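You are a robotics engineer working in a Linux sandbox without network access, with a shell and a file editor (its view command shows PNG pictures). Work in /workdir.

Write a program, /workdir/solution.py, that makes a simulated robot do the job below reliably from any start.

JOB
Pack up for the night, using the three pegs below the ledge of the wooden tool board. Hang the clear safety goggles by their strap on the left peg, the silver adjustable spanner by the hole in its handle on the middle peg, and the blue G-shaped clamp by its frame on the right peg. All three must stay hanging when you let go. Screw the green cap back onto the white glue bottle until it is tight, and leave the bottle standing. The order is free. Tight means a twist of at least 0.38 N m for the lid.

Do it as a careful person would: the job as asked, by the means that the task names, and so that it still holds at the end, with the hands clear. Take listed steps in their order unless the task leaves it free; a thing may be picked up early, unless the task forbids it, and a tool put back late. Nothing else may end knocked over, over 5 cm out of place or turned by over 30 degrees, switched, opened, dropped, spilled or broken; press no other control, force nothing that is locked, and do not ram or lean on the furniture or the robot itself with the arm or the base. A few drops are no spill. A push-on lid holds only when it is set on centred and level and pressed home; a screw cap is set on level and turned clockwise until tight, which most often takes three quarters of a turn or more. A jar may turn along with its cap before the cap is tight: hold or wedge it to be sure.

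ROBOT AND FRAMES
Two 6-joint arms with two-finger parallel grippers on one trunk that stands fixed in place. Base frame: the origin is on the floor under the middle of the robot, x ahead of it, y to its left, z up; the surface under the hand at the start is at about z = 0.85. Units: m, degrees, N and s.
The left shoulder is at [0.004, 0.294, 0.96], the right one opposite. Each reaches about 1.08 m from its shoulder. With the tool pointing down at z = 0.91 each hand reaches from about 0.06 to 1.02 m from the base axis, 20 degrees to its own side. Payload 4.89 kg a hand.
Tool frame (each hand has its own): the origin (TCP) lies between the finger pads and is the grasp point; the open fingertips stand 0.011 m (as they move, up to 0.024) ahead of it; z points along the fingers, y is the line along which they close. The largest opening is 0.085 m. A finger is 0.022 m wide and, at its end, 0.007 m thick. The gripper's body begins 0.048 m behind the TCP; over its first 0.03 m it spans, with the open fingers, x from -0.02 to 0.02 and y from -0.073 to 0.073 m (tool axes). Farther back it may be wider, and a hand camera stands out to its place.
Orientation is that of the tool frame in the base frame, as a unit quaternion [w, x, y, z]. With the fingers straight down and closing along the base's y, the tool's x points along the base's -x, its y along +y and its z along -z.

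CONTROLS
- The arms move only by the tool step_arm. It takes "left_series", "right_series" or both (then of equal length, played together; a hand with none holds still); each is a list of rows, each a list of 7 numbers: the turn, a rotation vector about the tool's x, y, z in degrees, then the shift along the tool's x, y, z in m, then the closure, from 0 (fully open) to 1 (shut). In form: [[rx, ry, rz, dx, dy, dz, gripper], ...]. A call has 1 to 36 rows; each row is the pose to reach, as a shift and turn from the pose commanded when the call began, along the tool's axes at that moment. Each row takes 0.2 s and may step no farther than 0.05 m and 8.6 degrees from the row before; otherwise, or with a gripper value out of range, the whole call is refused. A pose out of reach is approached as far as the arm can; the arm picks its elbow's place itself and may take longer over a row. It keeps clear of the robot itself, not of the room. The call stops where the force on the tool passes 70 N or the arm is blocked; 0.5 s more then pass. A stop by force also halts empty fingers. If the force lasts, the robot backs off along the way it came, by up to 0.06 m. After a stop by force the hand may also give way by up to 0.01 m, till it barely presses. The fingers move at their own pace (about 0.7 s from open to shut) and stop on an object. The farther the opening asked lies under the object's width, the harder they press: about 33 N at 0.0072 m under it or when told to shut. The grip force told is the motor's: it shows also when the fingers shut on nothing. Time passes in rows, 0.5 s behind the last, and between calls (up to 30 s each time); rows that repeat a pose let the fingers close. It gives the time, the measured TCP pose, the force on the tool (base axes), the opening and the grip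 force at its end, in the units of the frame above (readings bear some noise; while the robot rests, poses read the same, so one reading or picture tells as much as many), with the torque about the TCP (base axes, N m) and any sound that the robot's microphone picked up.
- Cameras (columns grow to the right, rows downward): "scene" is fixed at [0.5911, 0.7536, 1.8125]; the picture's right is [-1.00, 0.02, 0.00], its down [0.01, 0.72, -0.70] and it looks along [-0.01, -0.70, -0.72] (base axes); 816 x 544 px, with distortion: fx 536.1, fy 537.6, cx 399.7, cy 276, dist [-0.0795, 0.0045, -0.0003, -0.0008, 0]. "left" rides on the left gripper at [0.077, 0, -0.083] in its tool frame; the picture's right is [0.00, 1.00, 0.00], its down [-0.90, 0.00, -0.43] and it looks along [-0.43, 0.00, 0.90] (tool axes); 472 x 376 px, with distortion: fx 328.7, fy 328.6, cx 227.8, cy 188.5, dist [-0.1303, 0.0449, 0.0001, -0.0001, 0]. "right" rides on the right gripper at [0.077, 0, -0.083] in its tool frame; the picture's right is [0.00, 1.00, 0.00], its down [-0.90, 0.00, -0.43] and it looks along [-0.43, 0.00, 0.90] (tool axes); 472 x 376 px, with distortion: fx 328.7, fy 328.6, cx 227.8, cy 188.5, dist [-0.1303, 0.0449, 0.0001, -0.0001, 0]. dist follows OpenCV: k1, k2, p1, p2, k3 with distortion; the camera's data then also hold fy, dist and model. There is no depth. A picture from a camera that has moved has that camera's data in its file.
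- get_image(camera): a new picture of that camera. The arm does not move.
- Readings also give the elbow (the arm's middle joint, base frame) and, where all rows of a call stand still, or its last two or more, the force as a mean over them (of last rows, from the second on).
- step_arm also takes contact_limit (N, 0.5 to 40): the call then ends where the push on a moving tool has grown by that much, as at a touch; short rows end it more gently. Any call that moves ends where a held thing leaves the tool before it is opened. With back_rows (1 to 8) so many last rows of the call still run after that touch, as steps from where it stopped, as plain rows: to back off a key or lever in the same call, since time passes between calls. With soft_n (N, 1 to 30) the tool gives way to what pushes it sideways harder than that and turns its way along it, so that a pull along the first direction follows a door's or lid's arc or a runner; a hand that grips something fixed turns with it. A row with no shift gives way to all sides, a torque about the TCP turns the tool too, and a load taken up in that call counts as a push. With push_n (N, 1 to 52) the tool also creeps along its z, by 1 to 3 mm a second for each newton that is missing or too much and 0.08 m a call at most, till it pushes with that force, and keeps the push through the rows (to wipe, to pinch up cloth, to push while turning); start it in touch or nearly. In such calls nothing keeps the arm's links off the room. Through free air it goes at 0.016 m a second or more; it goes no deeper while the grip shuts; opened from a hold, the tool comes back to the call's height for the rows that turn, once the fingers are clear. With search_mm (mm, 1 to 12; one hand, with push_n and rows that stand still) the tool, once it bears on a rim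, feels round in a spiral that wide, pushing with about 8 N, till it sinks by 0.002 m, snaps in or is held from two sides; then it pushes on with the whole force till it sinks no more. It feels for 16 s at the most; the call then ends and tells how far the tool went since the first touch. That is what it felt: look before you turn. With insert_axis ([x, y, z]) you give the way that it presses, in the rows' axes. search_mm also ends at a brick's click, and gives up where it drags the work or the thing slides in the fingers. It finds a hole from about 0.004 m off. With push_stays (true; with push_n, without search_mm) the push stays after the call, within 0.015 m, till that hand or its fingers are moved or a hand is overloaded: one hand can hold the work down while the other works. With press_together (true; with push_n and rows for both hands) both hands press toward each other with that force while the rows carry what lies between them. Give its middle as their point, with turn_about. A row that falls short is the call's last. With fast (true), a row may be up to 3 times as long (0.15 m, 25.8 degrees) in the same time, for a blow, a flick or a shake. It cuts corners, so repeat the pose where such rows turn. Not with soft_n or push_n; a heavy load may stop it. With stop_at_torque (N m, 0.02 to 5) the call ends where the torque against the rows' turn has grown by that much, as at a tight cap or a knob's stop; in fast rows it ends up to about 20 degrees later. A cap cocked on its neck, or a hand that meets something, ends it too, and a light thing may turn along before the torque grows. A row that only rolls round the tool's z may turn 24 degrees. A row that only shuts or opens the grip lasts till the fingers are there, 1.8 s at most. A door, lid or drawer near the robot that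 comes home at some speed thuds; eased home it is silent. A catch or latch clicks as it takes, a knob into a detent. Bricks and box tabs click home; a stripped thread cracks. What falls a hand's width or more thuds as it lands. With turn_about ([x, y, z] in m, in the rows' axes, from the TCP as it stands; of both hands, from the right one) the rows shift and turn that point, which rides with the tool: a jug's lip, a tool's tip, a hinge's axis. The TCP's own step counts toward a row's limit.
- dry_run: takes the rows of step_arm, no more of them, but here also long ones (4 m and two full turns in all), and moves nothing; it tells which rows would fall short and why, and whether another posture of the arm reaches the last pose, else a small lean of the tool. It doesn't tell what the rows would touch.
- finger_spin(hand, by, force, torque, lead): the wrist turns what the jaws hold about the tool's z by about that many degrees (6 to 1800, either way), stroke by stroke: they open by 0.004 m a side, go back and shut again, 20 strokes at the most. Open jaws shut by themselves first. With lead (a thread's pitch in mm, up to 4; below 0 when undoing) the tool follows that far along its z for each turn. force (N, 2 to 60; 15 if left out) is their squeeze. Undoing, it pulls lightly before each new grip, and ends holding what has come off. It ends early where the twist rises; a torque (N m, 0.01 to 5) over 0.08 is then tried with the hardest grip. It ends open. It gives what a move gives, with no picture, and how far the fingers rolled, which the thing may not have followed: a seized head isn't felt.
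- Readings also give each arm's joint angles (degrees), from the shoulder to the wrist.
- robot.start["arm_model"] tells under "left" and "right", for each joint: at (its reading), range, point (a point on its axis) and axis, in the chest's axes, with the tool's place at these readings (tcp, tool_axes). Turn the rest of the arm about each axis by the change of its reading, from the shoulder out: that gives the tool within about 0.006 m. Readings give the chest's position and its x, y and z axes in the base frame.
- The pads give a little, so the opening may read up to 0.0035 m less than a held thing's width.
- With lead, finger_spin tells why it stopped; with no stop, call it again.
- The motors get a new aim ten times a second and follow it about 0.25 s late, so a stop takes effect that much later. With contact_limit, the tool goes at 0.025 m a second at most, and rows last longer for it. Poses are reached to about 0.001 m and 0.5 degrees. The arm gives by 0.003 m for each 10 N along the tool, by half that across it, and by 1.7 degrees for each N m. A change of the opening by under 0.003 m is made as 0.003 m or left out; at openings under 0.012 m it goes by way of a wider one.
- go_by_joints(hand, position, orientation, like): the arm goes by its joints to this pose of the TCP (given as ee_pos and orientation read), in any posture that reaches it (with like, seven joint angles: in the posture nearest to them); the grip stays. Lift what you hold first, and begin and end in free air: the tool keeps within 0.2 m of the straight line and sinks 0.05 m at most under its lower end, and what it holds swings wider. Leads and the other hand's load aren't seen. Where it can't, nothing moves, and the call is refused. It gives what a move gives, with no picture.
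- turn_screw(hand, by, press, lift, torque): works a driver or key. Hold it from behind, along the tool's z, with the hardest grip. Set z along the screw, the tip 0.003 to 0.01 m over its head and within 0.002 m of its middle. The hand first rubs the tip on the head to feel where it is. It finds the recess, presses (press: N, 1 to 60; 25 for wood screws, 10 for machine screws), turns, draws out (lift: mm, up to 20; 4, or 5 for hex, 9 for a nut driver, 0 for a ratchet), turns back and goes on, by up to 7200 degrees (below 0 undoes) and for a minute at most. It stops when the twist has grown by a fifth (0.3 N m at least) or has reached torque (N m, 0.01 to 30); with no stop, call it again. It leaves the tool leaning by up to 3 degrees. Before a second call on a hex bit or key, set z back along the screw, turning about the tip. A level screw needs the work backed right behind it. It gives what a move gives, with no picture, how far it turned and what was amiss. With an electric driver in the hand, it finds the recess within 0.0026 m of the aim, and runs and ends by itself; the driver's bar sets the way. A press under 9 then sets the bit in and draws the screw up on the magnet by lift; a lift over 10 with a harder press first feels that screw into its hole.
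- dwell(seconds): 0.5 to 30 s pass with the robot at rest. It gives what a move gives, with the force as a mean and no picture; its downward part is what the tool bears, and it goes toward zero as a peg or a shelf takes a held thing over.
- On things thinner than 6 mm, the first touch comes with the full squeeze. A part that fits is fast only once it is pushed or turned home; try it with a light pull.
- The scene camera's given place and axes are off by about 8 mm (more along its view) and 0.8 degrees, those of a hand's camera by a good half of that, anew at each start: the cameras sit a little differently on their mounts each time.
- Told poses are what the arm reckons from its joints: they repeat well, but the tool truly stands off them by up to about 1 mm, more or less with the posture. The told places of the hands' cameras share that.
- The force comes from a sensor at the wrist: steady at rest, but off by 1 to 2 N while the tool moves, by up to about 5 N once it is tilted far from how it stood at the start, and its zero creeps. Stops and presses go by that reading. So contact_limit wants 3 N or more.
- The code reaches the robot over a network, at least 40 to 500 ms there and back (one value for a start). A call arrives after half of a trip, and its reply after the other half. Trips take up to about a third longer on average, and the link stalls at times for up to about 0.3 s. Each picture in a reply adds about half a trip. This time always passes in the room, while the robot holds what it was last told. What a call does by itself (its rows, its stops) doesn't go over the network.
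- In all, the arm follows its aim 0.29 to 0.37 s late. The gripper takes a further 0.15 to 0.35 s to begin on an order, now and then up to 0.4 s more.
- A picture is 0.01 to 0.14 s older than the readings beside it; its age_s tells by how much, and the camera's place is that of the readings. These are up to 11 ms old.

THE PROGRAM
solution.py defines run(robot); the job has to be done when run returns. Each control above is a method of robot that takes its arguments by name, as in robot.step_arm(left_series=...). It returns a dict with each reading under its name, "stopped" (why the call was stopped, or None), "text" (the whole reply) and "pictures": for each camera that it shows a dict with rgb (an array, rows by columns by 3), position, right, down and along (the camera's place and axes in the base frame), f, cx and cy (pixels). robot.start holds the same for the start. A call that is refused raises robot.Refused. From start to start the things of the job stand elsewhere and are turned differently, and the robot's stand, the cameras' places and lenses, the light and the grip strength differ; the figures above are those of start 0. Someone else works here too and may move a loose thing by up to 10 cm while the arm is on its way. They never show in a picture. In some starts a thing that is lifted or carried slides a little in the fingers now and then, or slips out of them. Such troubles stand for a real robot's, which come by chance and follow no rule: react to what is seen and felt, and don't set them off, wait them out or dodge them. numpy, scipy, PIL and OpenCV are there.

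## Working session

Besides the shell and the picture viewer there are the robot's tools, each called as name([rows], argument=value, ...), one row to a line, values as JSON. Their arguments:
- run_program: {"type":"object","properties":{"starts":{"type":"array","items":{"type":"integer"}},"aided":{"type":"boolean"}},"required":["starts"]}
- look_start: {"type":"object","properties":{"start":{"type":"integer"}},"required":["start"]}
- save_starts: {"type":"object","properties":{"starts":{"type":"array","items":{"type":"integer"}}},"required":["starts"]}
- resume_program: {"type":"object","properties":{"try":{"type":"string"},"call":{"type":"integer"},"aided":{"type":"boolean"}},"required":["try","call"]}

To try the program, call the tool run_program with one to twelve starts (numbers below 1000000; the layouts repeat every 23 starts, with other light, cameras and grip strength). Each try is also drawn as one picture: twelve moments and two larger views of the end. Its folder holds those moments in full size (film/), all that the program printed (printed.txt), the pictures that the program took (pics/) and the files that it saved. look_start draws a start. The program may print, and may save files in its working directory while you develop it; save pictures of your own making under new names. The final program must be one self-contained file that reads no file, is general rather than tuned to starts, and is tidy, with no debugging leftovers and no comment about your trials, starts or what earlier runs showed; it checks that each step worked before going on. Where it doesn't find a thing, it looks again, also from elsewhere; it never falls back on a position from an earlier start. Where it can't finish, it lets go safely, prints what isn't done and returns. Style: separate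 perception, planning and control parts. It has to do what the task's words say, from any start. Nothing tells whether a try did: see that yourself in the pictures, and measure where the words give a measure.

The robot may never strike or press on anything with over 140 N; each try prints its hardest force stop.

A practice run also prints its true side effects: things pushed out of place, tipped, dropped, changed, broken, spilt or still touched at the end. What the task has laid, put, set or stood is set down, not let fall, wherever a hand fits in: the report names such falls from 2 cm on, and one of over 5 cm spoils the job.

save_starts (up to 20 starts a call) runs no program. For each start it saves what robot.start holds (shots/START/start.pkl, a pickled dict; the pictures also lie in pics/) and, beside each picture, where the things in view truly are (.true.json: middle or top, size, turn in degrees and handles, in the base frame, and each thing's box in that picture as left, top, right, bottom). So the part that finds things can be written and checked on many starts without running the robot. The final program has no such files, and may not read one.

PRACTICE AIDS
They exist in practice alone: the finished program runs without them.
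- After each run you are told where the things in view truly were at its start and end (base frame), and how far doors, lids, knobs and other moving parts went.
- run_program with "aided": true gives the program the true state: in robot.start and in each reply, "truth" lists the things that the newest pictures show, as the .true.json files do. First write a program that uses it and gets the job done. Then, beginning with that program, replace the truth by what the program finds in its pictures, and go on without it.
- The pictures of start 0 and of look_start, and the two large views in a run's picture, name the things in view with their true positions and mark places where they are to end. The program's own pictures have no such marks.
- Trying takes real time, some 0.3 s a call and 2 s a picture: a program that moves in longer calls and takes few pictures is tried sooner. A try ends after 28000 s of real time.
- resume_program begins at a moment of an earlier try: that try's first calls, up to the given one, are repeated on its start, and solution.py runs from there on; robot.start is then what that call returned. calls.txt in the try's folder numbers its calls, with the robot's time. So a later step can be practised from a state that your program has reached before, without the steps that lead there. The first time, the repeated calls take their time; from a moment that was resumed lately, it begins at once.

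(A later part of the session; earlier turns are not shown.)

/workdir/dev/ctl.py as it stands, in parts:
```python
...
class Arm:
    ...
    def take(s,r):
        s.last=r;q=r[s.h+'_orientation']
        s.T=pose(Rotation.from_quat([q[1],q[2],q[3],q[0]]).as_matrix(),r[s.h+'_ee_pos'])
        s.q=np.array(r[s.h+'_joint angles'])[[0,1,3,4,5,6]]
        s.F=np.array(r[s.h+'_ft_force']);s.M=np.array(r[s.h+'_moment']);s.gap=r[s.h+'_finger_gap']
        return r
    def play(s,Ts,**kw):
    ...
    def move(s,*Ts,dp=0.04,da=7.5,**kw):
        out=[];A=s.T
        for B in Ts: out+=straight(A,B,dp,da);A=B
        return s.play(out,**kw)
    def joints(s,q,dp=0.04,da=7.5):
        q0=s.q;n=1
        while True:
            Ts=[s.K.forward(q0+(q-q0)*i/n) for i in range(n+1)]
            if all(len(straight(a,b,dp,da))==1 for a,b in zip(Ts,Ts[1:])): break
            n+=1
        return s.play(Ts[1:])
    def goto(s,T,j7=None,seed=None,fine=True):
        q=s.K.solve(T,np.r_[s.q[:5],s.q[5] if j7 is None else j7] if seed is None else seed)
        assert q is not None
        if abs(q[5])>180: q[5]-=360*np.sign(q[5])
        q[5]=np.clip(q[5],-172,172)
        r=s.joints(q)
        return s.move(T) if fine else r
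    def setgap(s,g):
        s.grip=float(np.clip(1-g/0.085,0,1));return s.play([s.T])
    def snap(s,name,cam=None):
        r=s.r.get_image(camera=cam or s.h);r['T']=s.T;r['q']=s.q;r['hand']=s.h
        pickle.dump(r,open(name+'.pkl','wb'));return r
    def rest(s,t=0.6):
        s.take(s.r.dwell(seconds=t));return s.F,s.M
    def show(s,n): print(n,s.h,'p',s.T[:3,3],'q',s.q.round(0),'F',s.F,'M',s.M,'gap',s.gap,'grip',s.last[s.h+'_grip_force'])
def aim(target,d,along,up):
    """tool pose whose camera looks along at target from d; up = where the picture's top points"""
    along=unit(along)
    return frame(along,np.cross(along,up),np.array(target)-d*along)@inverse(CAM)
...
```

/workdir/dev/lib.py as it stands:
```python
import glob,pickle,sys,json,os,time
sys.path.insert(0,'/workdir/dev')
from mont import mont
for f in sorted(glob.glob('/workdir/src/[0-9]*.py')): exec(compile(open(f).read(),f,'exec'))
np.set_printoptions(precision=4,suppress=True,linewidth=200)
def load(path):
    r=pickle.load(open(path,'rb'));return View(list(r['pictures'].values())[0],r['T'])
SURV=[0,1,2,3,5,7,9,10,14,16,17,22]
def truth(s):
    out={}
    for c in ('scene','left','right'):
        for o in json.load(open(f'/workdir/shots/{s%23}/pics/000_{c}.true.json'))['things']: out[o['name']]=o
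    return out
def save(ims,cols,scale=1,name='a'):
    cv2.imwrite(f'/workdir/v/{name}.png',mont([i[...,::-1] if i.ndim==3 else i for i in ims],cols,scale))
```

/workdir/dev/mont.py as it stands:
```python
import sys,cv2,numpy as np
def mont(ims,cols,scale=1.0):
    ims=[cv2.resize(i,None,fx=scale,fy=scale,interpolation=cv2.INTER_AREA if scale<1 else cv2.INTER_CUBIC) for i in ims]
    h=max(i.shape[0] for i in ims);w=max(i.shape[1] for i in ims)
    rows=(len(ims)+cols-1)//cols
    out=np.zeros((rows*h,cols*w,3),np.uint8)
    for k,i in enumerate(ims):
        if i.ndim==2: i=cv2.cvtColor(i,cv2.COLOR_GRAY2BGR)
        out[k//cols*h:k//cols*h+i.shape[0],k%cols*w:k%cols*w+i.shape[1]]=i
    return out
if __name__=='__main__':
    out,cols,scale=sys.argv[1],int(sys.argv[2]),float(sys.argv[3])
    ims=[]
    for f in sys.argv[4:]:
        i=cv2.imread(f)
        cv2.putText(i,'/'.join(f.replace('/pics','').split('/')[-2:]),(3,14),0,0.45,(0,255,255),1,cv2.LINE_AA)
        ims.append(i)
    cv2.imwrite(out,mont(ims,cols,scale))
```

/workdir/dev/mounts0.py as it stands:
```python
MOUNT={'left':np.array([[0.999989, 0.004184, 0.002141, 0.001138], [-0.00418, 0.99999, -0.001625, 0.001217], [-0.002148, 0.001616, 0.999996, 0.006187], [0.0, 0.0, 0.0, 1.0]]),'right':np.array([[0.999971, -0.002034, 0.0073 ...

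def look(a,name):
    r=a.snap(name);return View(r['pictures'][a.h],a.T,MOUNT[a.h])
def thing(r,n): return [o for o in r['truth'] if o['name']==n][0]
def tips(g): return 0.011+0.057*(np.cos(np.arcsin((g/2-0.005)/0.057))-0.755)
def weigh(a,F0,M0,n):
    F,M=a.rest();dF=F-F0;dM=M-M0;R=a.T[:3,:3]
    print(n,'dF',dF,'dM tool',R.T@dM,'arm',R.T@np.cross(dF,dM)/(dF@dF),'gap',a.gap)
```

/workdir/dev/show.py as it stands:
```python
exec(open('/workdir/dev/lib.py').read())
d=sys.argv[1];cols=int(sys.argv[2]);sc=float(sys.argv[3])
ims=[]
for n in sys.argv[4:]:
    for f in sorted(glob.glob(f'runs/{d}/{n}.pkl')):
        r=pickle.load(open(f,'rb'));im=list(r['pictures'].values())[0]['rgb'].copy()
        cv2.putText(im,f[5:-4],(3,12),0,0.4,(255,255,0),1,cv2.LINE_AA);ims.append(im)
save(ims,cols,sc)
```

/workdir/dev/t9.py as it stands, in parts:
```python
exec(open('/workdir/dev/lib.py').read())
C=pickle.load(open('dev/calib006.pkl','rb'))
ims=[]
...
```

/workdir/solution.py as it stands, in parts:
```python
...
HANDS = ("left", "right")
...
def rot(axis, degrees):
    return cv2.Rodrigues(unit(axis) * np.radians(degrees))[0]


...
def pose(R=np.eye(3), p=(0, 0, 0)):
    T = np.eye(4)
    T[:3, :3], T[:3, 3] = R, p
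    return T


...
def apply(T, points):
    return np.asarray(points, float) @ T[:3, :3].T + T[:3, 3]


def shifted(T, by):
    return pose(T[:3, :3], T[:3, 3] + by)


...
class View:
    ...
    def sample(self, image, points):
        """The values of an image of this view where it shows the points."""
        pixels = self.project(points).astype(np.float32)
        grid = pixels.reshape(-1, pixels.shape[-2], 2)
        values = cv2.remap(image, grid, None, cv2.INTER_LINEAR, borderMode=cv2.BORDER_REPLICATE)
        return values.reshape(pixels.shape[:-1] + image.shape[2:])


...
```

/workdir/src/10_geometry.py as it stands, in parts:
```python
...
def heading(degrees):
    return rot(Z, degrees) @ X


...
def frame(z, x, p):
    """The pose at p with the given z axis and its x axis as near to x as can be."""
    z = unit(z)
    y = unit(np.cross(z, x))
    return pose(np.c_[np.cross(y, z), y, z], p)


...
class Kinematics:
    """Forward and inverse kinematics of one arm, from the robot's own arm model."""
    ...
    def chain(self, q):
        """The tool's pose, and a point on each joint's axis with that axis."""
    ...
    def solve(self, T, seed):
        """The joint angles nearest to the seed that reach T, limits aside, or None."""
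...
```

run_program(starts=[0], aided=true)

```text
start 0: the program ran to its end; ended at 143 s after 73 calls; force stops 0; side effects: none; picture: runs/009_start0/film.png
truly, at the start (base frame, m): g clamp middle [0.372, -0.392, 0.863], turned -3.0 degrees; right peg top [1.01, -0.2, 1.229], turned -90.0 degrees; adjustable spanner middle [0.34, -0.013, 0.858], turned -9.0 degrees; middle peg top [1.01, 0.05, 1.229], turned -90.0 degrees; safety goggles middle [0.344, 0.216, 0.887], turned -92.0 degrees; left peg top [1.01, 0.3, 1.229], turned -90.0 degrees; glue bottle middle [0.439, -0.282, 0.934], turned -25.0 degrees; lid middle [0.33, -0.15, 0.858], turned -90.0 degrees
truly, at the end (base frame, m): g clamp middle [1.004, -0.206, 1.154], turned -99.0 degrees; right peg top [1.01, -0.2, 1.229], turned -90.0 degrees; adjustable spanner middle [0.34, -0.013, 0.858], turned -9.0 degrees; middle peg top [1.01, 0.05, 1.229], turned -90.0 degrees; safety goggles middle [0.992, 0.3, 1.152], turned -95.0 degrees; left peg top [1.01, 0.3, 1.229], turned -90.0 degrees; glue bottle middle [0.439, -0.282, 0.934], turned -25.0 degrees; right dowel middle [0.62, 0.36, 0.898], slid to 0.0 (shut 0.0, open 0.014); left dowel middle [0.62, 0.5, 0.898], slid to 0.0 (shut 0.0, open 0.014); oak rail middle [0.57, -0.4, 0.865], turned -97.0 degrees; dowelled rail middle [0.62, 0.43, 0.87], turned -90.0 degrees; glue brush middle [0.67, -0.38, 0.857], turned -90.0 degrees; wood shaving middle [0.54, -0.6, 0.852], turned -128.0 degrees
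truly, parts that move: right dowel slides from 0 (shut) to 14 (open) mm: 0 at the start, 0 to 0 on the way, 0 at the end; left dowel slides from 0 (shut) to 14 (open) mm: 0 at the start, 0 to 0 on the way, 0 at the end; middle bench drawer slides from 0 (shut) to 360 (open) mm: 0 at the start, 0 to 0 on the way, 0 at the end
pre right p [ 0.3882 -0.3543  0.8821] q [-12. -13. 143. 130.  90. 171.] F [-0.3  0.3  0.5] M [-0.04 -0.05  0.02] gap 0.0453 grip 0.1
shut right p [ 0.3893 -0.3545  0.8747] q [-12. -12. 143. 131.  90. 170.] F [ 0.5 -0.4  0.4] M [-0.09  0.19  0.02] gap 0.0217 grip 33.0
lift dF [-0.8  0.6 -5.6] dM tool [0.0674 0.147  0.0288] arm [-0.0259  0.0124 -0.0027] gap 0.0217
front right p [ 0.8048 -0.1626  1.2101] q [  13.   29.   92.  206.  103. -171.] F [-4.3  0.6 -3.5] M [ 0.09  0.09 -0.09] gap 0.0217 grip 32.7
STOP stopped in row 23 (right hand): the force on the tool changed by as much as was asked; the commanded pose now lies on the row's line, as far along as the tool got
[0.  0.1 0.6] [ 0.0668  0.0106 -0.0001  1.    ]
[0.  0.1 5.1]
[0.2 0.5 5.1]
pre left p [0.3985 0.1616 0.9088] q [  17.   -5.  135.  139.   86. -112.] F [0.3 0.3 0. ] M [-0.02  0.01 -0.04] gap 0.0304 grip 0.0
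shut left p [0.403  0.1593 0.8801] q [  17.   -1.  136.  145.   86. -112.] F [ 1.2 -1.   4.2] M [ 0.31  0.5  -0.02] gap 0.0068 grip 32.2
lift dF [ 0.  -0.8 -1.1] dM tool [-0.031   0.0913 -0.0037] arm [-0.0584 -0.0209 -0.0258] gap 0.0043
front left p [0.8033 0.2452 1.25  ] q [   2.   28.   96.  222.   86. -127.] F [-1.2  2.5  0.1] M [-0.01  0.1  -0.31] gap 0.0043 grip 29.7
STOP stopped in row 23 (left hand): the force on the tool changed by as much as was asked; the commanded pose now lies on the row's line, as far along as the tool got
[1.  0.1 1.2] [-0.0004  0.0689  0.01    1.    ]
```

```bash
cd /workdir; python dev/show.py 009_start0 4 0.8 c_above c_shut c_lift c_near c_in c_down c_open1 c_back1 c_back2; cp v/a.png v/b.png; python dev/show.py 009_start0 4 0.8 g_above g_down g_shut g_lift g_front g_near g_in g_low g_open1 g_open2 g_back1 g_back2
```

```text
(no output)
```

View /workdir/v/b.png

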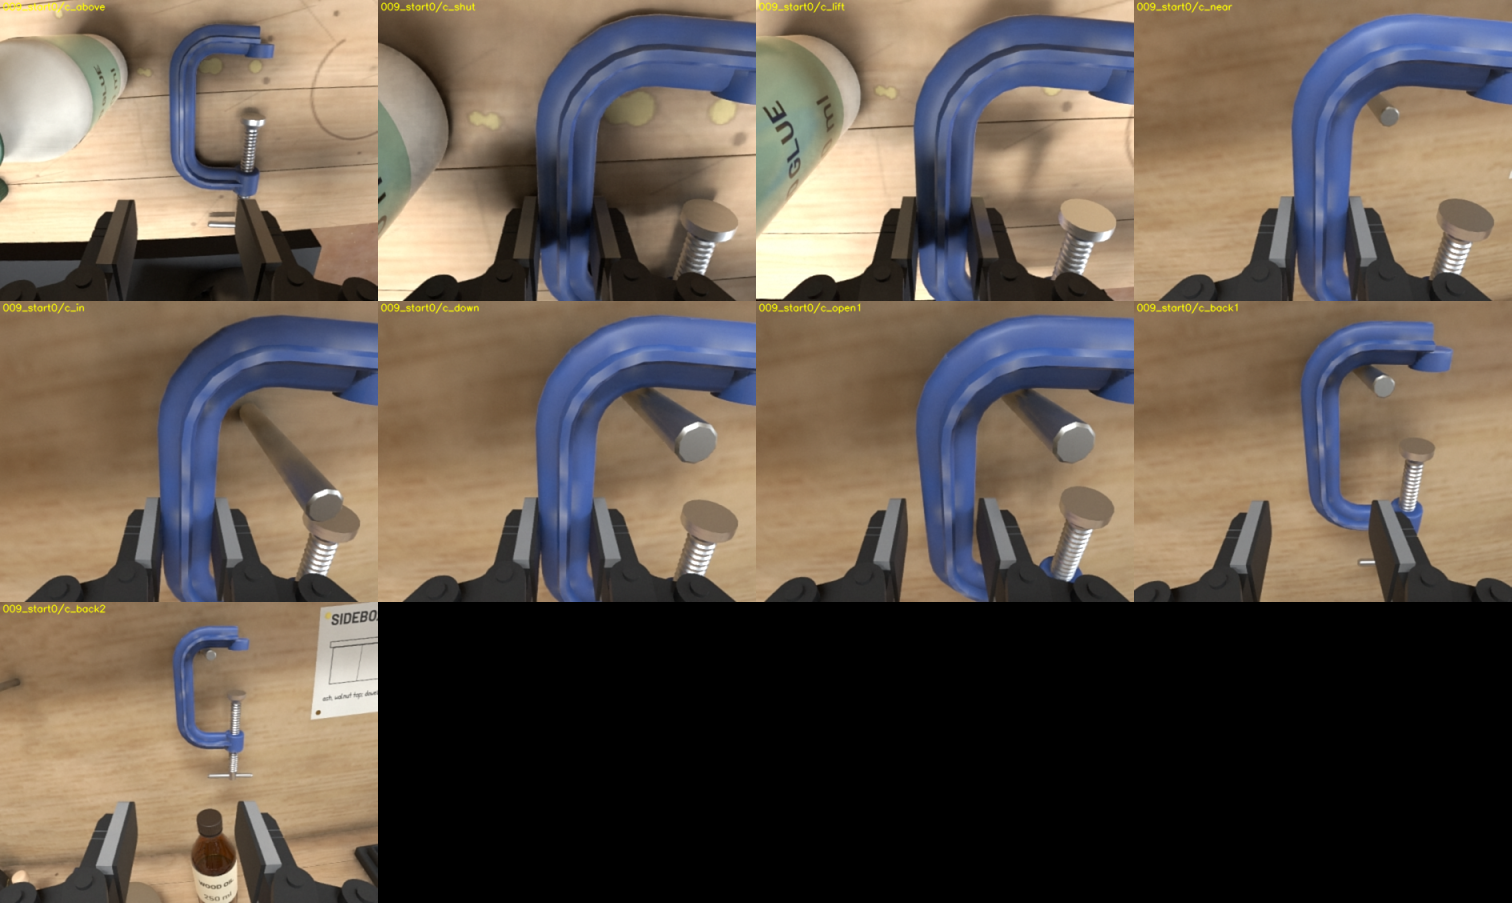

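View /workdir/v/a.png

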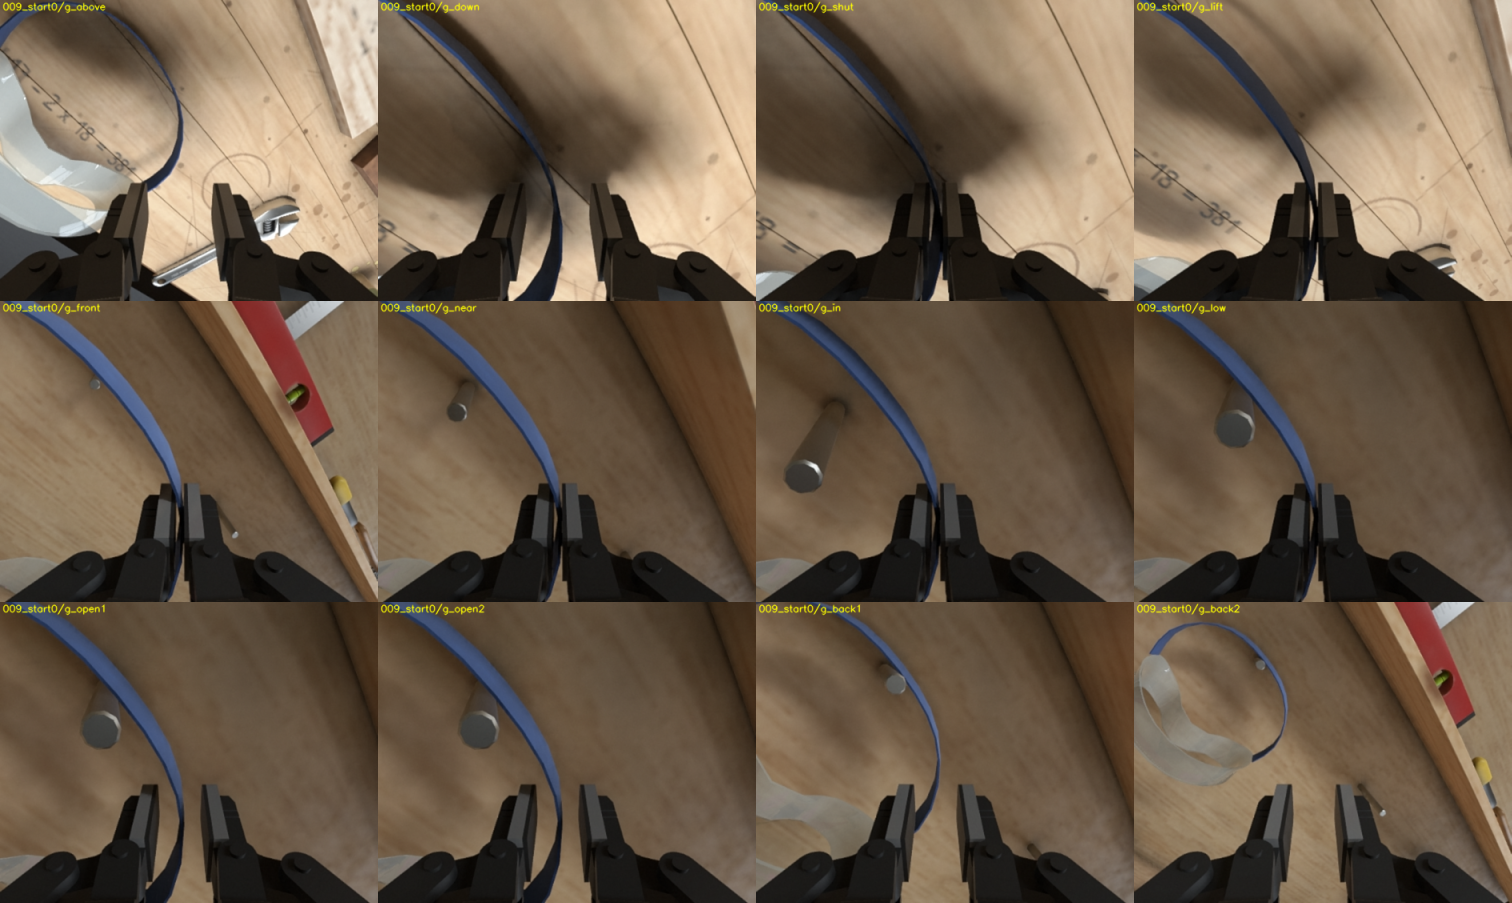

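View /workdir/runs/009_start0/film.png

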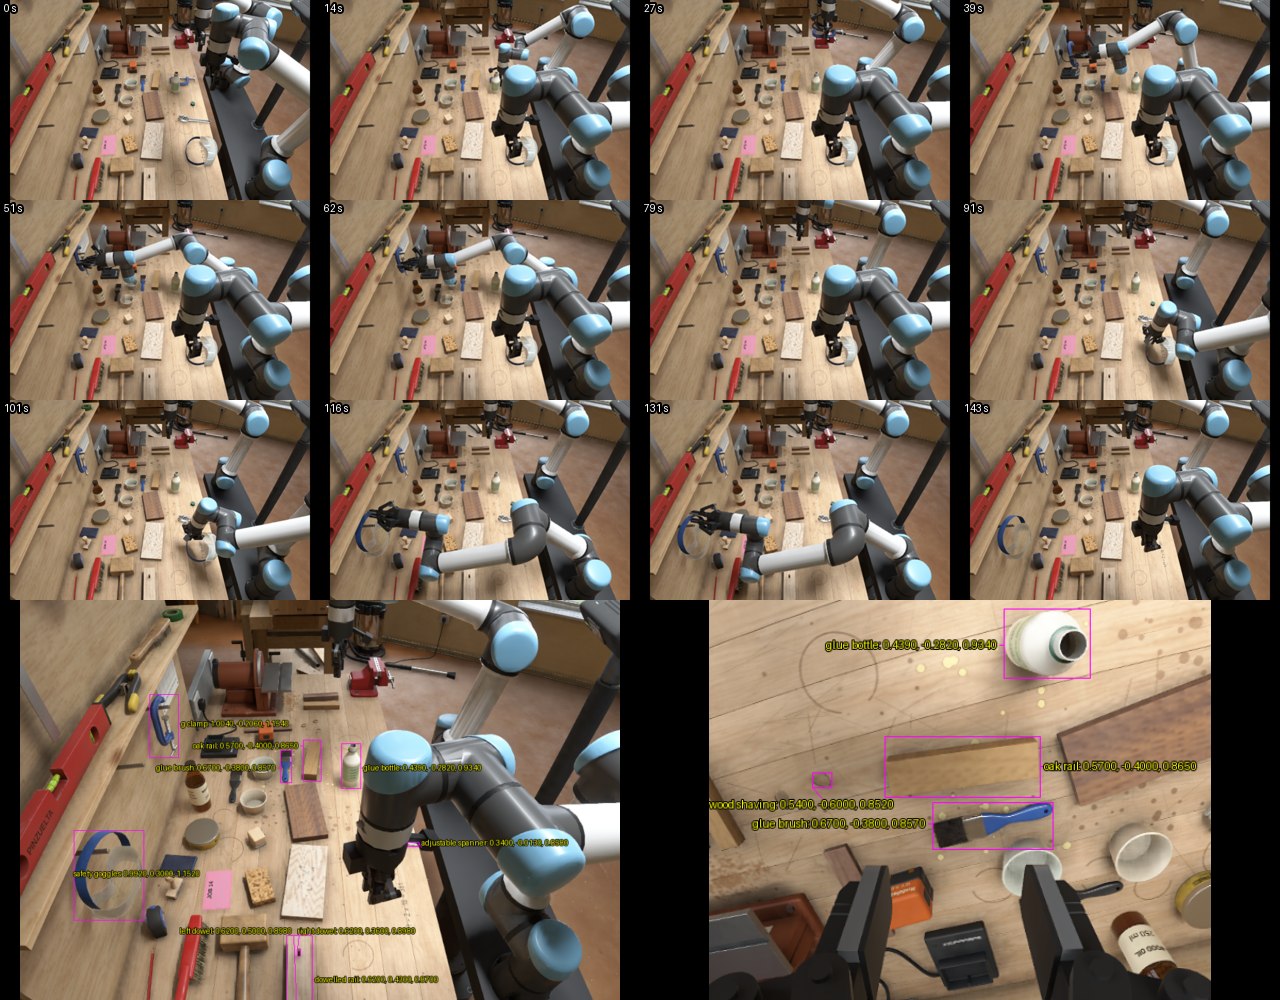

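```bash
cd /workdir; cat > dev/t.py <<'E'
exec(open('/workdir/dev/lib.py').read())
st=pickle.load(open('shots/0/start.pkl','rb'))
K=Kinematics(st,'left')
T,P,A=K.chain(np.array([0,0,90,90,90,0.]));print(T[:3,3]);print(P);print(A)
for b in ([0.439,-0.282],[0.258,-0.137],[0.53,-0.05]):
  for az in range(-70,-190,-15):
    p=25;z=heading(az)*np.cos(np.radians(p))-Z*np.sin(np.radians(p))
    T=frame(z,-Z,[*b,0.945])
    for seed in ([-30,20,110,130,30,0],):
        q=K.solve(T,seed)
        if q is None: print(az,None);continue
        F,P,A=K.chain(q)
        print(b,az,q.round(0),P[3:].round(2).tolist())
E
python dev/t.py
```

```text
[0.5521 0.2858 1.1429]
[[0.0601 0.4199 0.96  ]
 [0.0601 0.2819 0.96  ]
 [0.0601 0.4129 1.385 ]
 [0.4521 0.4129 1.385 ]
 [0.4521 0.2858 1.385 ]
 [0.5521 0.2858 1.285 ]]
[[ 0.      0.     -1.    ]
 [ 0.0001  1.      0.    ]
 [ 0.0001  1.      0.    ]
 [-0.0001 -1.     -0.    ]
 [ 1.     -0.0001 -0.    ]
 [ 0.0001 -0.0001  1.    ]]
[0.439, -0.282] -70 [ 45.  42. 101. 206.  68. -11.] [[0.42, 0.05, 0.96], [0.33, -0.04, 0.96], [0.39, -0.16, 1.01]]
[0.439, -0.282] -85 [ 40.  43.  99. 198.  51. -23.] [[0.46, 0.07, 0.96], [0.38, -0.03, 0.96], [0.43, -0.15, 1.01]]
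[0.439, -0.282] -100 [ 37.  43.  95. 182.  36. -39.] [[0.5, 0.08, 0.98], [0.42, -0.02, 0.98], [0.46, -0.16, 1.01]]
[0.439, -0.282] -115 [ 36.  43.  89. 153.  27. -66.] [[0.53, 0.07, 1.01], [0.46, -0.03, 1.01], [0.49, -0.17, 1.01]]
[0.439, -0.282] -130 [  35.   44.   76.  111.   25. -101.] [[0.57, 0.05, 1.06], [0.5, -0.06, 1.06], [0.52, -0.18, 1.01]]
[0.439, -0.282] -145 [  36.   52.   55.   73.   31. -129.] [[0.63, -0.0, 1.1], [0.55, -0.11, 1.1], [0.54, -0.21, 1.01]]
[0.439, -0.282] -160 [  38.   66.   25.   43.   40. -146.] [[0.67, -0.07, 1.12], [0.59, -0.17, 1.12], [0.56, -0.24, 1.01]]
-175 None
[0.258, -0.137] -70 [ 50.  28. 137. 228.  72.  -9.] [[0.25, 0.19, 0.96], [0.15, 0.1, 0.96], [0.21, -0.02, 1.01]]
[0.258, -0.137] -85 [ 42.  27. 136. 221.  52. -22.] [[0.28, 0.21, 0.96], [0.2, 0.12, 0.96], [0.25, -0.01, 1.01]]
[0.258, -0.137] -100 [ 36.  25. 134. 203.  36. -40.] [[0.31, 0.22, 0.98], [0.24, 0.12, 0.98], [0.28, -0.01, 1.01]]
[0.258, -0.137] -115 [ 34.  21. 129. 169.  26. -69.] [[0.34, 0.22, 1.02], [0.27, 0.11, 1.02], [0.31, -0.02, 1.01]]
[0.258, -0.137] -130 [  34.   19.  119.  125.   26. -104.] [[0.39, 0.19, 1.07], [0.32, 0.09, 1.07], [0.34, -0.04, 1.01]]
[0.258, -0.137] -145 [  35.   23.  105.   93.   31. -130.] [[0.44, 0.14, 1.11], [0.37, 0.04, 1.11], [0.36, -0.06, 1.01]]
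[0.258, -0.137] -160 [  38.   30.   91.   73.   40. -146.] [[0.49, 0.08, 1.12], [0.41, -0.02, 1.12], [0.38, -0.09, 1.01]]
[0.258, -0.137] -175 [  41.   37.   78.   59.   49. -156.] [[0.52, 0.01, 1.13], [0.43, -0.08, 1.13], [0.39, -0.13, 1.01]]
[0.53, -0.05] -70 [ 17.  32. 122. 207.  44. -29.] [[0.43, 0.3, 0.97], [0.4, 0.17, 0.97], [0.49, 0.07, 1.01]]
[0.53, -0.05] -85 [ 14.  30. 119. 184.  31. -51.] [[0.46, 0.31, 0.99], [0.43, 0.19, 0.99], [0.52, 0.08, 1.01]]
[0.53, -0.05] -100 [ 13.  28. 112. 146.  25. -83.] [[0.5, 0.31, 1.04], [0.47, 0.19, 1.04], [0.55, 0.08, 1.01]]
[0.53, -0.05] -115 [  13.   30.   99.  105.   27. -116.] [[0.56, 0.29, 1.09], [0.53, 0.17, 1.09], [0.58, 0.07, 1.01]]
[0.53, -0.05] -130 [  15.   36.   83.   77.   35. -138.] [[0.63, 0.26, 1.11], [0.6, 0.14, 1.11], [0.61, 0.05, 1.01]]
[0.53, -0.05] -145 [  17.   44.   67.   58.   44. -151.] [[0.69, 0.22, 1.13], [0.65, 0.09, 1.13], [0.64, 0.02, 1.01]]
[0.53, -0.05] -160 [  20.   52.   50.   44.   54. -160.] [[0.73, 0.16, 1.13], [0.69, 0.04, 1.13], [0.65, -0.01, 1.01]]
[0.53, -0.05] -175 [  24.   62.   32.   32.   64. -167.] [[0.76, 0.1, 1.14], [0.71, -0.01, 1.14], [0.66, -0.04, 1.01]]
```

```bash
cd /workdir; cat > dev/e6.py <<'E'
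def run(robot):
    A={h:Arm(robot,h) for h in HANDS};L=A['left'];R=A['right']
    park=np.array([-15,-10,85,75,90,0.])
    L.goto(frame(-Z,X,[0.45,0.18,1.1]),j7=170)
    pickle.dump(L.T,open('Lpose.pkl','wb'))
    R.goto(aim([0.48,0.18,1.17],0.3,[0,1,-0.3],-Z),seed=[-10,0,110,100,150,90]);R.show('look');R.snap('h0')
    L.goto(frame(-Z,-Y,[0.48,0.2,1.1]),j7=90);pickle.dump(L.T,open('Lpose1.pkl','wb'));R.snap('h1')
    L.setgap(0.04);R.snap('h2');L.setgap(0.085)
    R.joints(park);L.joints(park)
    b=np.array(thing(robot.start,'glue bottle')['centre']);cap=np.array([0.33,-0.15,0.85])
    # cap
    R.grip=1-0.05/0.085
    T=frame(-Z,-Y,cap+[0,0,tips(0.03)+0.002])
    R.goto(shifted(T,0.06*Z),j7=-90);R.snap('k_above');R.move(T,contact_limit=4);R.setgap(0.028);R.show('first');R.setgap(0.05)
    T=frame(-Z,-X,T[:3,3]);R.move(T);R.setgap(0.026);R.show('second');R.snap('k_shut')
    R.move(shifted(T,0.27*Z));R.snap('k_lift')
    R.joints(park)
    # bottle
    p=25;z=heading(-128)*np.cos(np.radians(p))-Z*np.sin(np.radians(p))
    H=frame(z,-Z,[*b[:2],0.945])@pose(p=[0,0,-0.004]);back=shifted(H,-0.09*heading(-128))
    L.goto(shifted(back,0.12*Z),seed=[35,30,76,111,25,-101]);L.move(back);L.snap('b_back');L.show('back')
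    L.move(H,contact_limit=4);L.snap('b_at');L.setgap(0.064);L.setgap(0.05);L.show('hold');L.snap('b_shut');R.snap('b_right');R.snap('b_scene','scene')
    top=np.array([*b[:2],1.018+tips(0.03)])
    for i,yaw in enumerate((270,90,180)):
        R.goto(frame(-Z,heading(yaw),top+[0,0,0.04]));r=R.snap(f'n{i}')
    print(thing(r,'glue bottle'))
    R.show('above')
E
cat src/*.py dev/ctl.py dev/mounts0.py dev/e6.py > solution.py
```

```text
(no output)
```

run_program(starts=[0], aided=true)

```text
start 0: the program ran to its end; ended at 104 s after 48 calls; force stops 0; side effects: glue bottle is still touched; glue bottle/cap is still touched; picture: runs/010_start0/film.png
truly, at the start (base frame, m): g clamp middle [0.372, -0.392, 0.863], turned -3.0 degrees; right peg top [1.01, -0.2, 1.229], turned -90.0 degrees; adjustable spanner middle [0.34, -0.013, 0.858], turned -9.0 degrees; middle peg top [1.01, 0.05, 1.229], turned -90.0 degrees; safety goggles middle [0.344, 0.216, 0.887], turned -92.0 degrees; left peg top [1.01, 0.3, 1.229], turned -90.0 degrees; glue bottle middle [0.439, -0.282, 0.934], turned -25.0 degrees; lid middle [0.33, -0.15, 0.858], turned -90.0 degrees
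truly, at the end (base frame, m): g clamp middle [0.372, -0.392, 0.863], turned -3.0 degrees; right peg top [1.01, -0.2, 1.229], turned -90.0 degrees; adjustable spanner middle [0.34, -0.013, 0.858], turned -9.0 degrees; middle peg top [1.01, 0.05, 1.229], turned -90.0 degrees; safety goggles middle [0.344, 0.216, 0.887], turned -92.0 degrees; left peg top [1.01, 0.3, 1.229], turned -90.0 degrees; glue bottle middle [0.439, -0.282, 0.934], turned -25.0 degrees; lid middle [0.439, -0.282, 1.064], turned -90.0 degrees; oak rail middle [0.57, -0.4, 0.865], turned -97.0 degrees; walnut board middle [0.6, -0.14, 0.861], turned -82.0 degrees; glue brush middle [0.67, -0.38, 0.857], turned -90.0 degrees; glue pot middle [0.75, -0.34, 0.873], turned -90.0 degrees; oil dish middle [0.77, -0.17, 0.873], turned -90.0 degrees; battery pack middle [0.75, -0.54, 0.885], turned -85.0 degrees; felt polishing block middle [0.75, -0.02, 0.871], turned -57.0 degrees; oil brush middle [0.85, -0.28, 0.857], turned -90.0 degrees
truly, parts that move: right dowel slides from 0 (shut) to 14 (open) mm: 0 at the start, 0 to 0 on the way, 0 at the end; left dowel slides from 0 (shut) to 14 (open) mm: 0 at the start, 0 to 0 on the way, 0 at the end; drill stop button slides from 0 (shut) to 4 (open) mm: -0 at the start, -0 to -0 on the way, -0 at the end; drill feed lever turns from 0 (shut) to 100 (open) degrees: -0 at the start, -0 to -0 on the way, -0 at the end; drill guard turns from 0 (shut) to 100 (open) degrees: 0 at the start, 0 to 0 on the way, 0 at the end; middle bench drawer slides from 0 (shut) to 360 (open) mm: 0 at the start, 0 to 0 on the way, 0 at the end
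look right p [0.4794 0.0062 1.2578] q [ 14.  -3.  92. 104.  44. -69.] F [-2.5  3.6 -0.2] M [-0.32 -0.29 -0.26] gap 0.0853 grip 0.0
first right p [ 0.3299 -0.1501  0.8758] q [ 24.  -4. 137. 133.  90. -66.] F [-0.3  0.7  0.3] M [-0.11 -0.05  0.01] gap 0.0291 grip 2.2
second right p [ 0.3301 -0.1501  0.876 ] q [ 24.  -4. 137. 133.  90.  24.] F [0.1 0.8 0.5] M [-0.14  0.    0.  ] gap 0.0295 grip 18.5
back left p [ 0.4968 -0.2089  0.9472] q [  28.   42.   78.   99.   27. -113.] F [-1.1 -0.1  0.7] M [ 0.05 -0.18  0.12] gap 0.0853 grip 0.0
hold left p [ 0.4408 -0.2791  0.9464] q [ 35.  44.  78. 116.  25. -97.] F [-0.7  0.   0.3] M [ 0.   -0.13  0.09] gap 0.058 grip 32.6
{'name': 'glue bottle', 'centre': [0.439, -0.282, 0.934], 'size': [0.06, 0.06, 0.168], 'yaw': -25.0, 'tilt': 0, 'foot_top_z': [0.85, 1.018]}
above right p [ 0.4387 -0.282   1.0819] q [  0. -15. 112.  97.  90.   1.] F [-0.2  0.7  0. ] M [-0.11 -0.03  0.  ] gap 0.0295 grip 18.5
```

```bash
cd /workdir; python dev/show.py 010_start0 4 0.8 h0 h1 h2 k_above k_shut b_back b_at b_shut b_right n0 n1 n2
```

```text
(no output)
```

View /workdir/v/a.png

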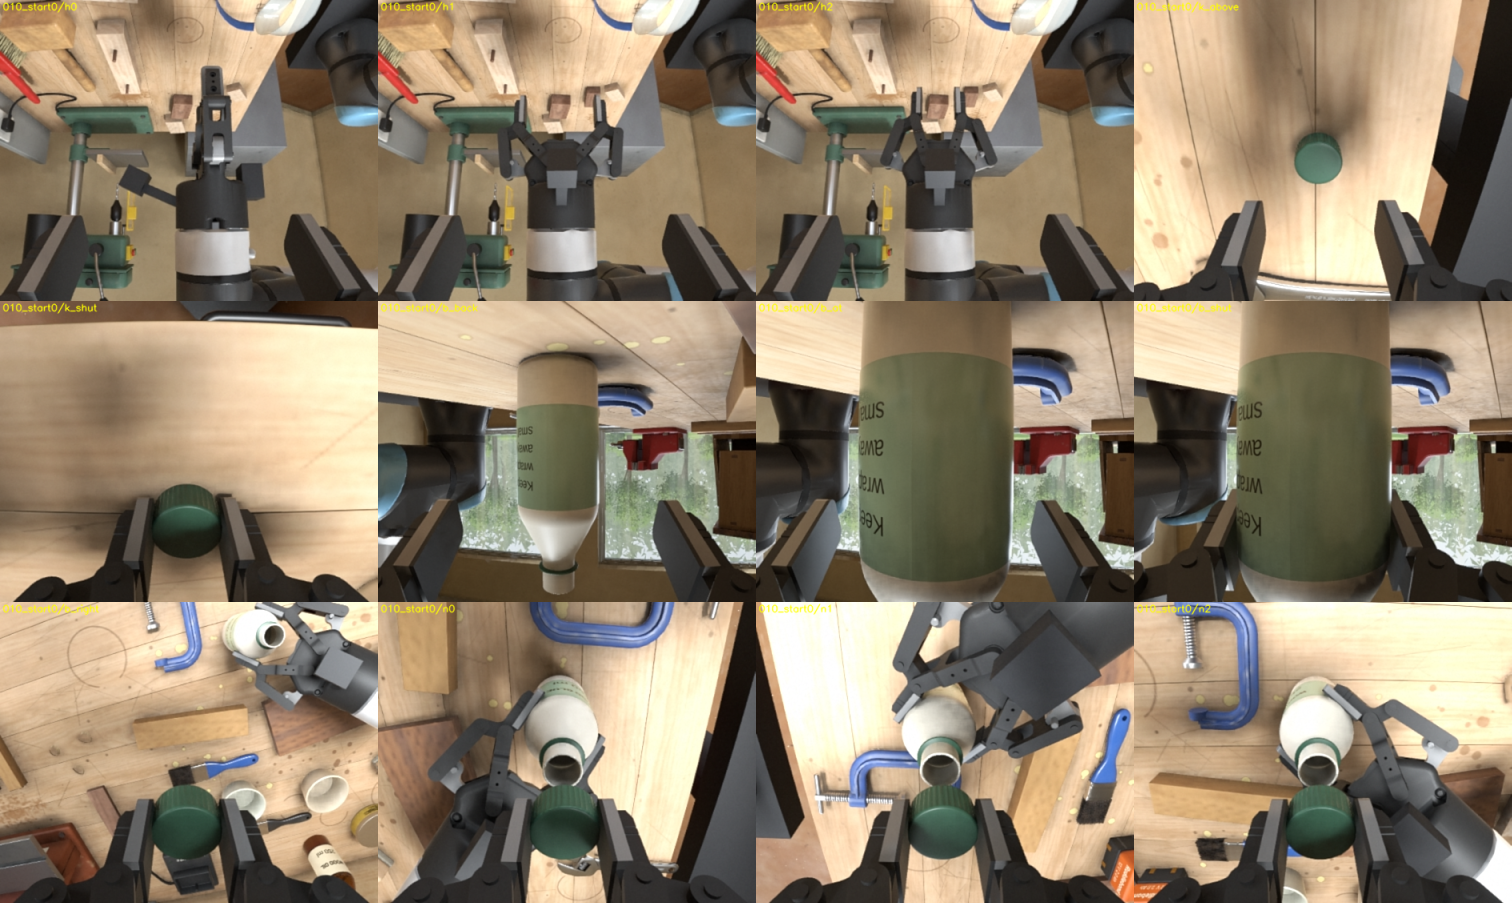

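```bash
cd /workdir; cat > dev/t.py <<'E'
exec(open('/workdir/dev/lib.py').read())
M=pickle.load(open('dev/calib006.pkl','rb'))[(0,'right')][0]
ims=[]
for n,lp,ax in (('h0','Lpose',0),('h1','Lpose1',1),('h2','Lpose1',1)):
    v=load(f'runs/010_start0/{n}.pkl');v.mount=M;T=pickle.load(open(f'runs/010_start0/{lp}.pkl','rb'))
    a,z=np.meshgrid(np.arange(-0.11,0.11,0.0004),np.arange(0.04,-0.2,-0.0004));P=np.zeros(a.shape+(3,));P[...,ax]=a;P[...,2]=z
    im=v.sample(v.rgb,apply(T,P)).copy()
    for k in np.arange(-0.1,0.101,0.02):
        x=int((k+0.11)/0.0004);cv2.line(im,(x,0),(x,600),(255,255,0),1);cv2.putText(im,'%d'%round(k*1000),(x,12),0,0.4,(255,0,0))
    for k in np.arange(0.02,-0.2,-0.02):
        y=int((0.04-k)/0.0004);cv2.line(im,(0,y),(600,y),(255,255,0),1);cv2.putText(im,'%d'%round(k*1000),(0,y),0,0.4,(255,0,0))
    ims.append(im)
save(ims,3,0.9)
E
python dev/t.py
cat > dev/e7.py <<'E'
def run(robot):
    R=Arm(robot,'right');L=Arm(robot,'left');R.grip=1-0.026/0.085
    def tz(n):
        R.rest();print(n,'z',round(R.T[2,3],4),'xy',R.T[:2,3],'j7',R.q[5].round(0),'F',R.F,'M',R.M,'gap',R.gap,R.last['right_grip_force'])
    T=frame(-Z,heading(330),[0.439,-0.282,1.018+tips(0.03)+0.008])
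    R.goto(T);tz('above');R.snap('a0')
    R.move(shifted(T,-0.026*Z),dp=0.001,contact_limit=5);tz('touch');R.snap('a1')
    for i in range(3):
        Ts=[R.T@pose(rot(Z,15*k)) for k in range(1,7)]
        r=R.play(Ts,push_n=8,stop_at_torque=0.3);tz('turn');R.snap(f't{i}')
        if r['stopped']: break
    r=R.take(robot.finger_spin(hand='right',by=720,force=20,torque=0.55,lead=3));print(r['text']);tz('spin');R.snap('t5')
    R.move(shifted(R.T,0.05*Z));R.snap('t6');print(thing(R.snap('t7','left'),'glue bottle'))
E
cat src/*.py dev/ctl.py dev/mounts0.py dev/e7.py > solution.py; tail -3 runs/010_start0/calls.txt | cut -c1-200
```

```text
46 101.9 s step_arm
47 103.2 s step_arm
48 103.7 s get_image
```

View /workdir/v/a.png

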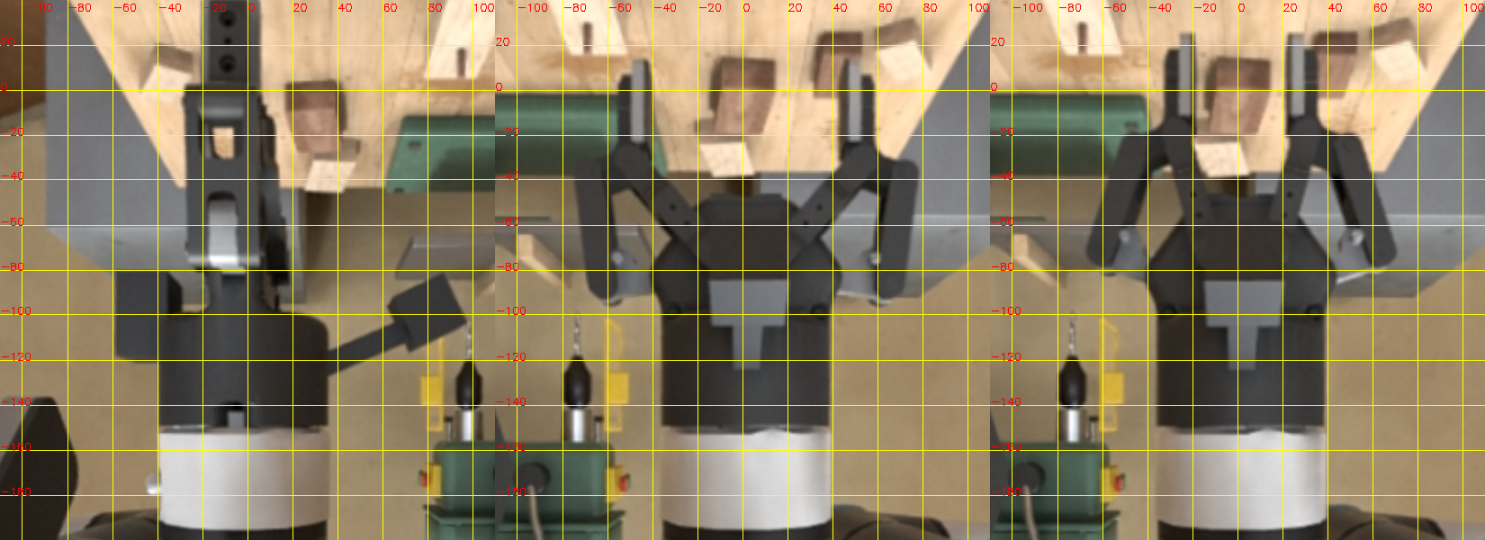

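resume_program(try="010_start0", call=47, aided=true)

```text
start 0: the program ran to its end; ended at 152 s after 22 calls; force stops 0; side effects: glue bottle is still touched; picture: runs/011_start0/film.png
truly, at the start (base frame, m): g clamp middle [0.372, -0.392, 0.863], turned -3.0 degrees; right peg top [1.01, -0.2, 1.229], turned -90.0 degrees; adjustable spanner middle [0.34, -0.013, 0.858], turned -9.0 degrees; middle peg top [1.01, 0.05, 1.229], turned -90.0 degrees; safety goggles middle [0.344, 0.216, 0.887], turned -92.0 degrees; left peg top [1.01, 0.3, 1.229], turned -90.0 degrees; glue bottle middle [0.439, -0.282, 0.934], turned -25.0 degrees; lid middle [0.33, -0.15, 0.858], turned -90.0 degrees
truly, at the end (base frame, m): g clamp middle [0.372, -0.392, 0.863], turned -3.0 degrees; right peg top [1.01, -0.2, 1.229], turned -90.0 degrees; adjustable spanner middle [0.34, -0.013, 0.858], turned -9.0 degrees; middle peg top [1.01, 0.05, 1.229], turned -90.0 degrees; safety goggles middle [0.344, 0.216, 0.887], turned -92.0 degrees; left peg top [1.01, 0.3, 1.229], turned -90.0 degrees; glue bottle middle [0.439, -0.282, 0.934], turned -25.0 degrees; lid middle [0.439, -0.282, 1.014], turned 154.0 degrees; oak rail middle [0.57, -0.4, 0.865], turned -97.0 degrees; walnut board middle [0.6, -0.14, 0.861], turned -82.0 degrees; glue brush middle [0.67, -0.38, 0.857], turned -90.0 degrees; glue pot middle [0.75, -0.34, 0.873], turned -90.0 degrees; wood shaving middle [0.54, -0.6, 0.852], turned -128.0 degrees; oil dish middle [0.77, -0.17, 0.873], turned -90.0 degrees; battery pack middle [0.75, -0.54, 0.885], turned -85.0 degrees; felt polishing block middle [0.75, -0.02, 0.871], turned -57.0 degrees
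truly, parts that move: right dowel slides from 0 (shut) to 14 (open) mm: 0 at the start, 0 to 0 on the way, 0 at the end; left dowel slides from 0 (shut) to 14 (open) mm: 0 at the start, 0 to 0 on the way, 0 at the end; middle bench drawer slides from 0 (shut) to 360 (open) mm: 0 at the start, 0 to 0 on the way, 0 at the end
above z 1.0504 xy [ 0.4387 -0.2818] j7 -149.0 F [-0.2  0.5  0.1] M [-0.08 -0.04  0.01] gap 0.0295 18.9
STOP stopped in row 20 (right hand): the force on the tool changed by as much as was asked; the commanded pose now lies on the row's line, as far along as the tool got
touch z 1.0347 xy [ 0.439 -0.282] j7 -149.0 F [0.  0.1 0.1] M [ 0.   -0.01  0.01] gap 0.0295 18.2
turn z 1.0335 xy [ 0.439  -0.2821] j7 -60.0 F [-1.3 -0.2  7.7] M [-0.07  0.02  0.04] gap 0.0295 18.9
turn z 1.0326 xy [ 0.4391 -0.2816] j7 31.0 F [-1.5 -0.1  5.2] M [ 0.13 -0.11  0.04] gap 0.0295 18.8
STOP stopped in row 6 (right hand): the torque grew by the amount asked; the commanded pose is now the measured one
turn z 1.0313 xy [ 0.4389 -0.2816] j7 108.0 F [ 0.5  1.1 -0.7] M [-0.11  0.02 -0.17] gap 0.0291 17.2
time_s: 146.8
left_ee_pos: [0.4412, -0.2791, 0.9466]
left_orientation: [0.232, 0.759, 0.368, -0.484]
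left_ft_force: [-0.3, 0.0, 0.6]
left_mean force: [-0.82, -0.03, 0.69]
left_moment: [0.04, -0.14, 0.06]
left_finger_gap: 0.058
left_grip_force: 32.4
left_joint angles: [35.1, 43.7, 0.0, 77.8, 114.1, 25.4, -97.9]
left_elbow: [0.296, 0.245, 1.267]
right_ee_pos: [0.4389, -0.2814, 1.0312]
right_orientation: [0.002, 0.89, 0.456, -0.001]
right_ft_force: [0.1, 0.5, 0.2]
right_mean force: [0.16, 0.62, -0.15]
right_moment: [-0.08, 0.01, 0.0]
right_finger_gap: 0.0443
right_grip_force: 0.2
right_joint angles: [0.8, -13.3, 0.0, 118.1, 104.8, 90.3, 126.6]
right_elbow: [-0.0382, -0.414, 1.3741]
chest position: [0.0, -0.0001, 0.96]
chest axes: [[1.0, 0.0, 0.0], [0.0, 1.0, 0.0], [0.0, 0.0, 1.0]]
fingers rolled: 7.0
strokes: 2
stopped: the twist at the wrist rose to the torque asked for
spin z 1.0312 xy [ 0.4389 -0.2814] j7 127.0 F [ 0.1  0.3 -0.4] M [-0.04 -0.01  0.  ] gap 0.0443 0.0
{'name': 'glue bottle', 'centre': [0.439, -0.282, 0.934], 'size': [0.06, 0.06, 0.168], 'yaw': -25.0, 'tilt': 0, 'foot_top_z': [0.85, 1.018]}
```

```bash
cd /workdir; python dev/show.py 011_start0 4 0.8 a0 a1 t0 t1 t2 t5 t6 t7; ls runs/011_start0; cat runs/011_start0/calls.txt | tail -24
```

```text
a0.pkl
a1.pkl
calls.txt
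film
film.png
pics
printed.txt
solution.py
t0.pkl
t1.pkl
t2.pkl
t5.pkl
t6.pkl
t7.pkl
46 101.9 s step_arm
47 103.2 s step_arm
48 108.6 s step_arm
49 109.9 s step_arm
50 111.5 s dwell
51 111.9 s get_image
52 117.0 s step_arm
53 118.5 s dwell
54 119.0 s get_image
55 121.6 s step_arm
56 123.2 s dwell
57 123.6 s get_image
58 126.1 s step_arm
59 127.6 s dwell
60 128.0 s get_image
61 130.6 s step_arm
62 132.1 s dwell
63 132.5 s get_image
64 146.8 s finger_spin
65 148.2 s dwell
66 148.7 s get_image
67 151.0 s step_arm
68 151.4 s get_image
69 152.0 s get_image
```

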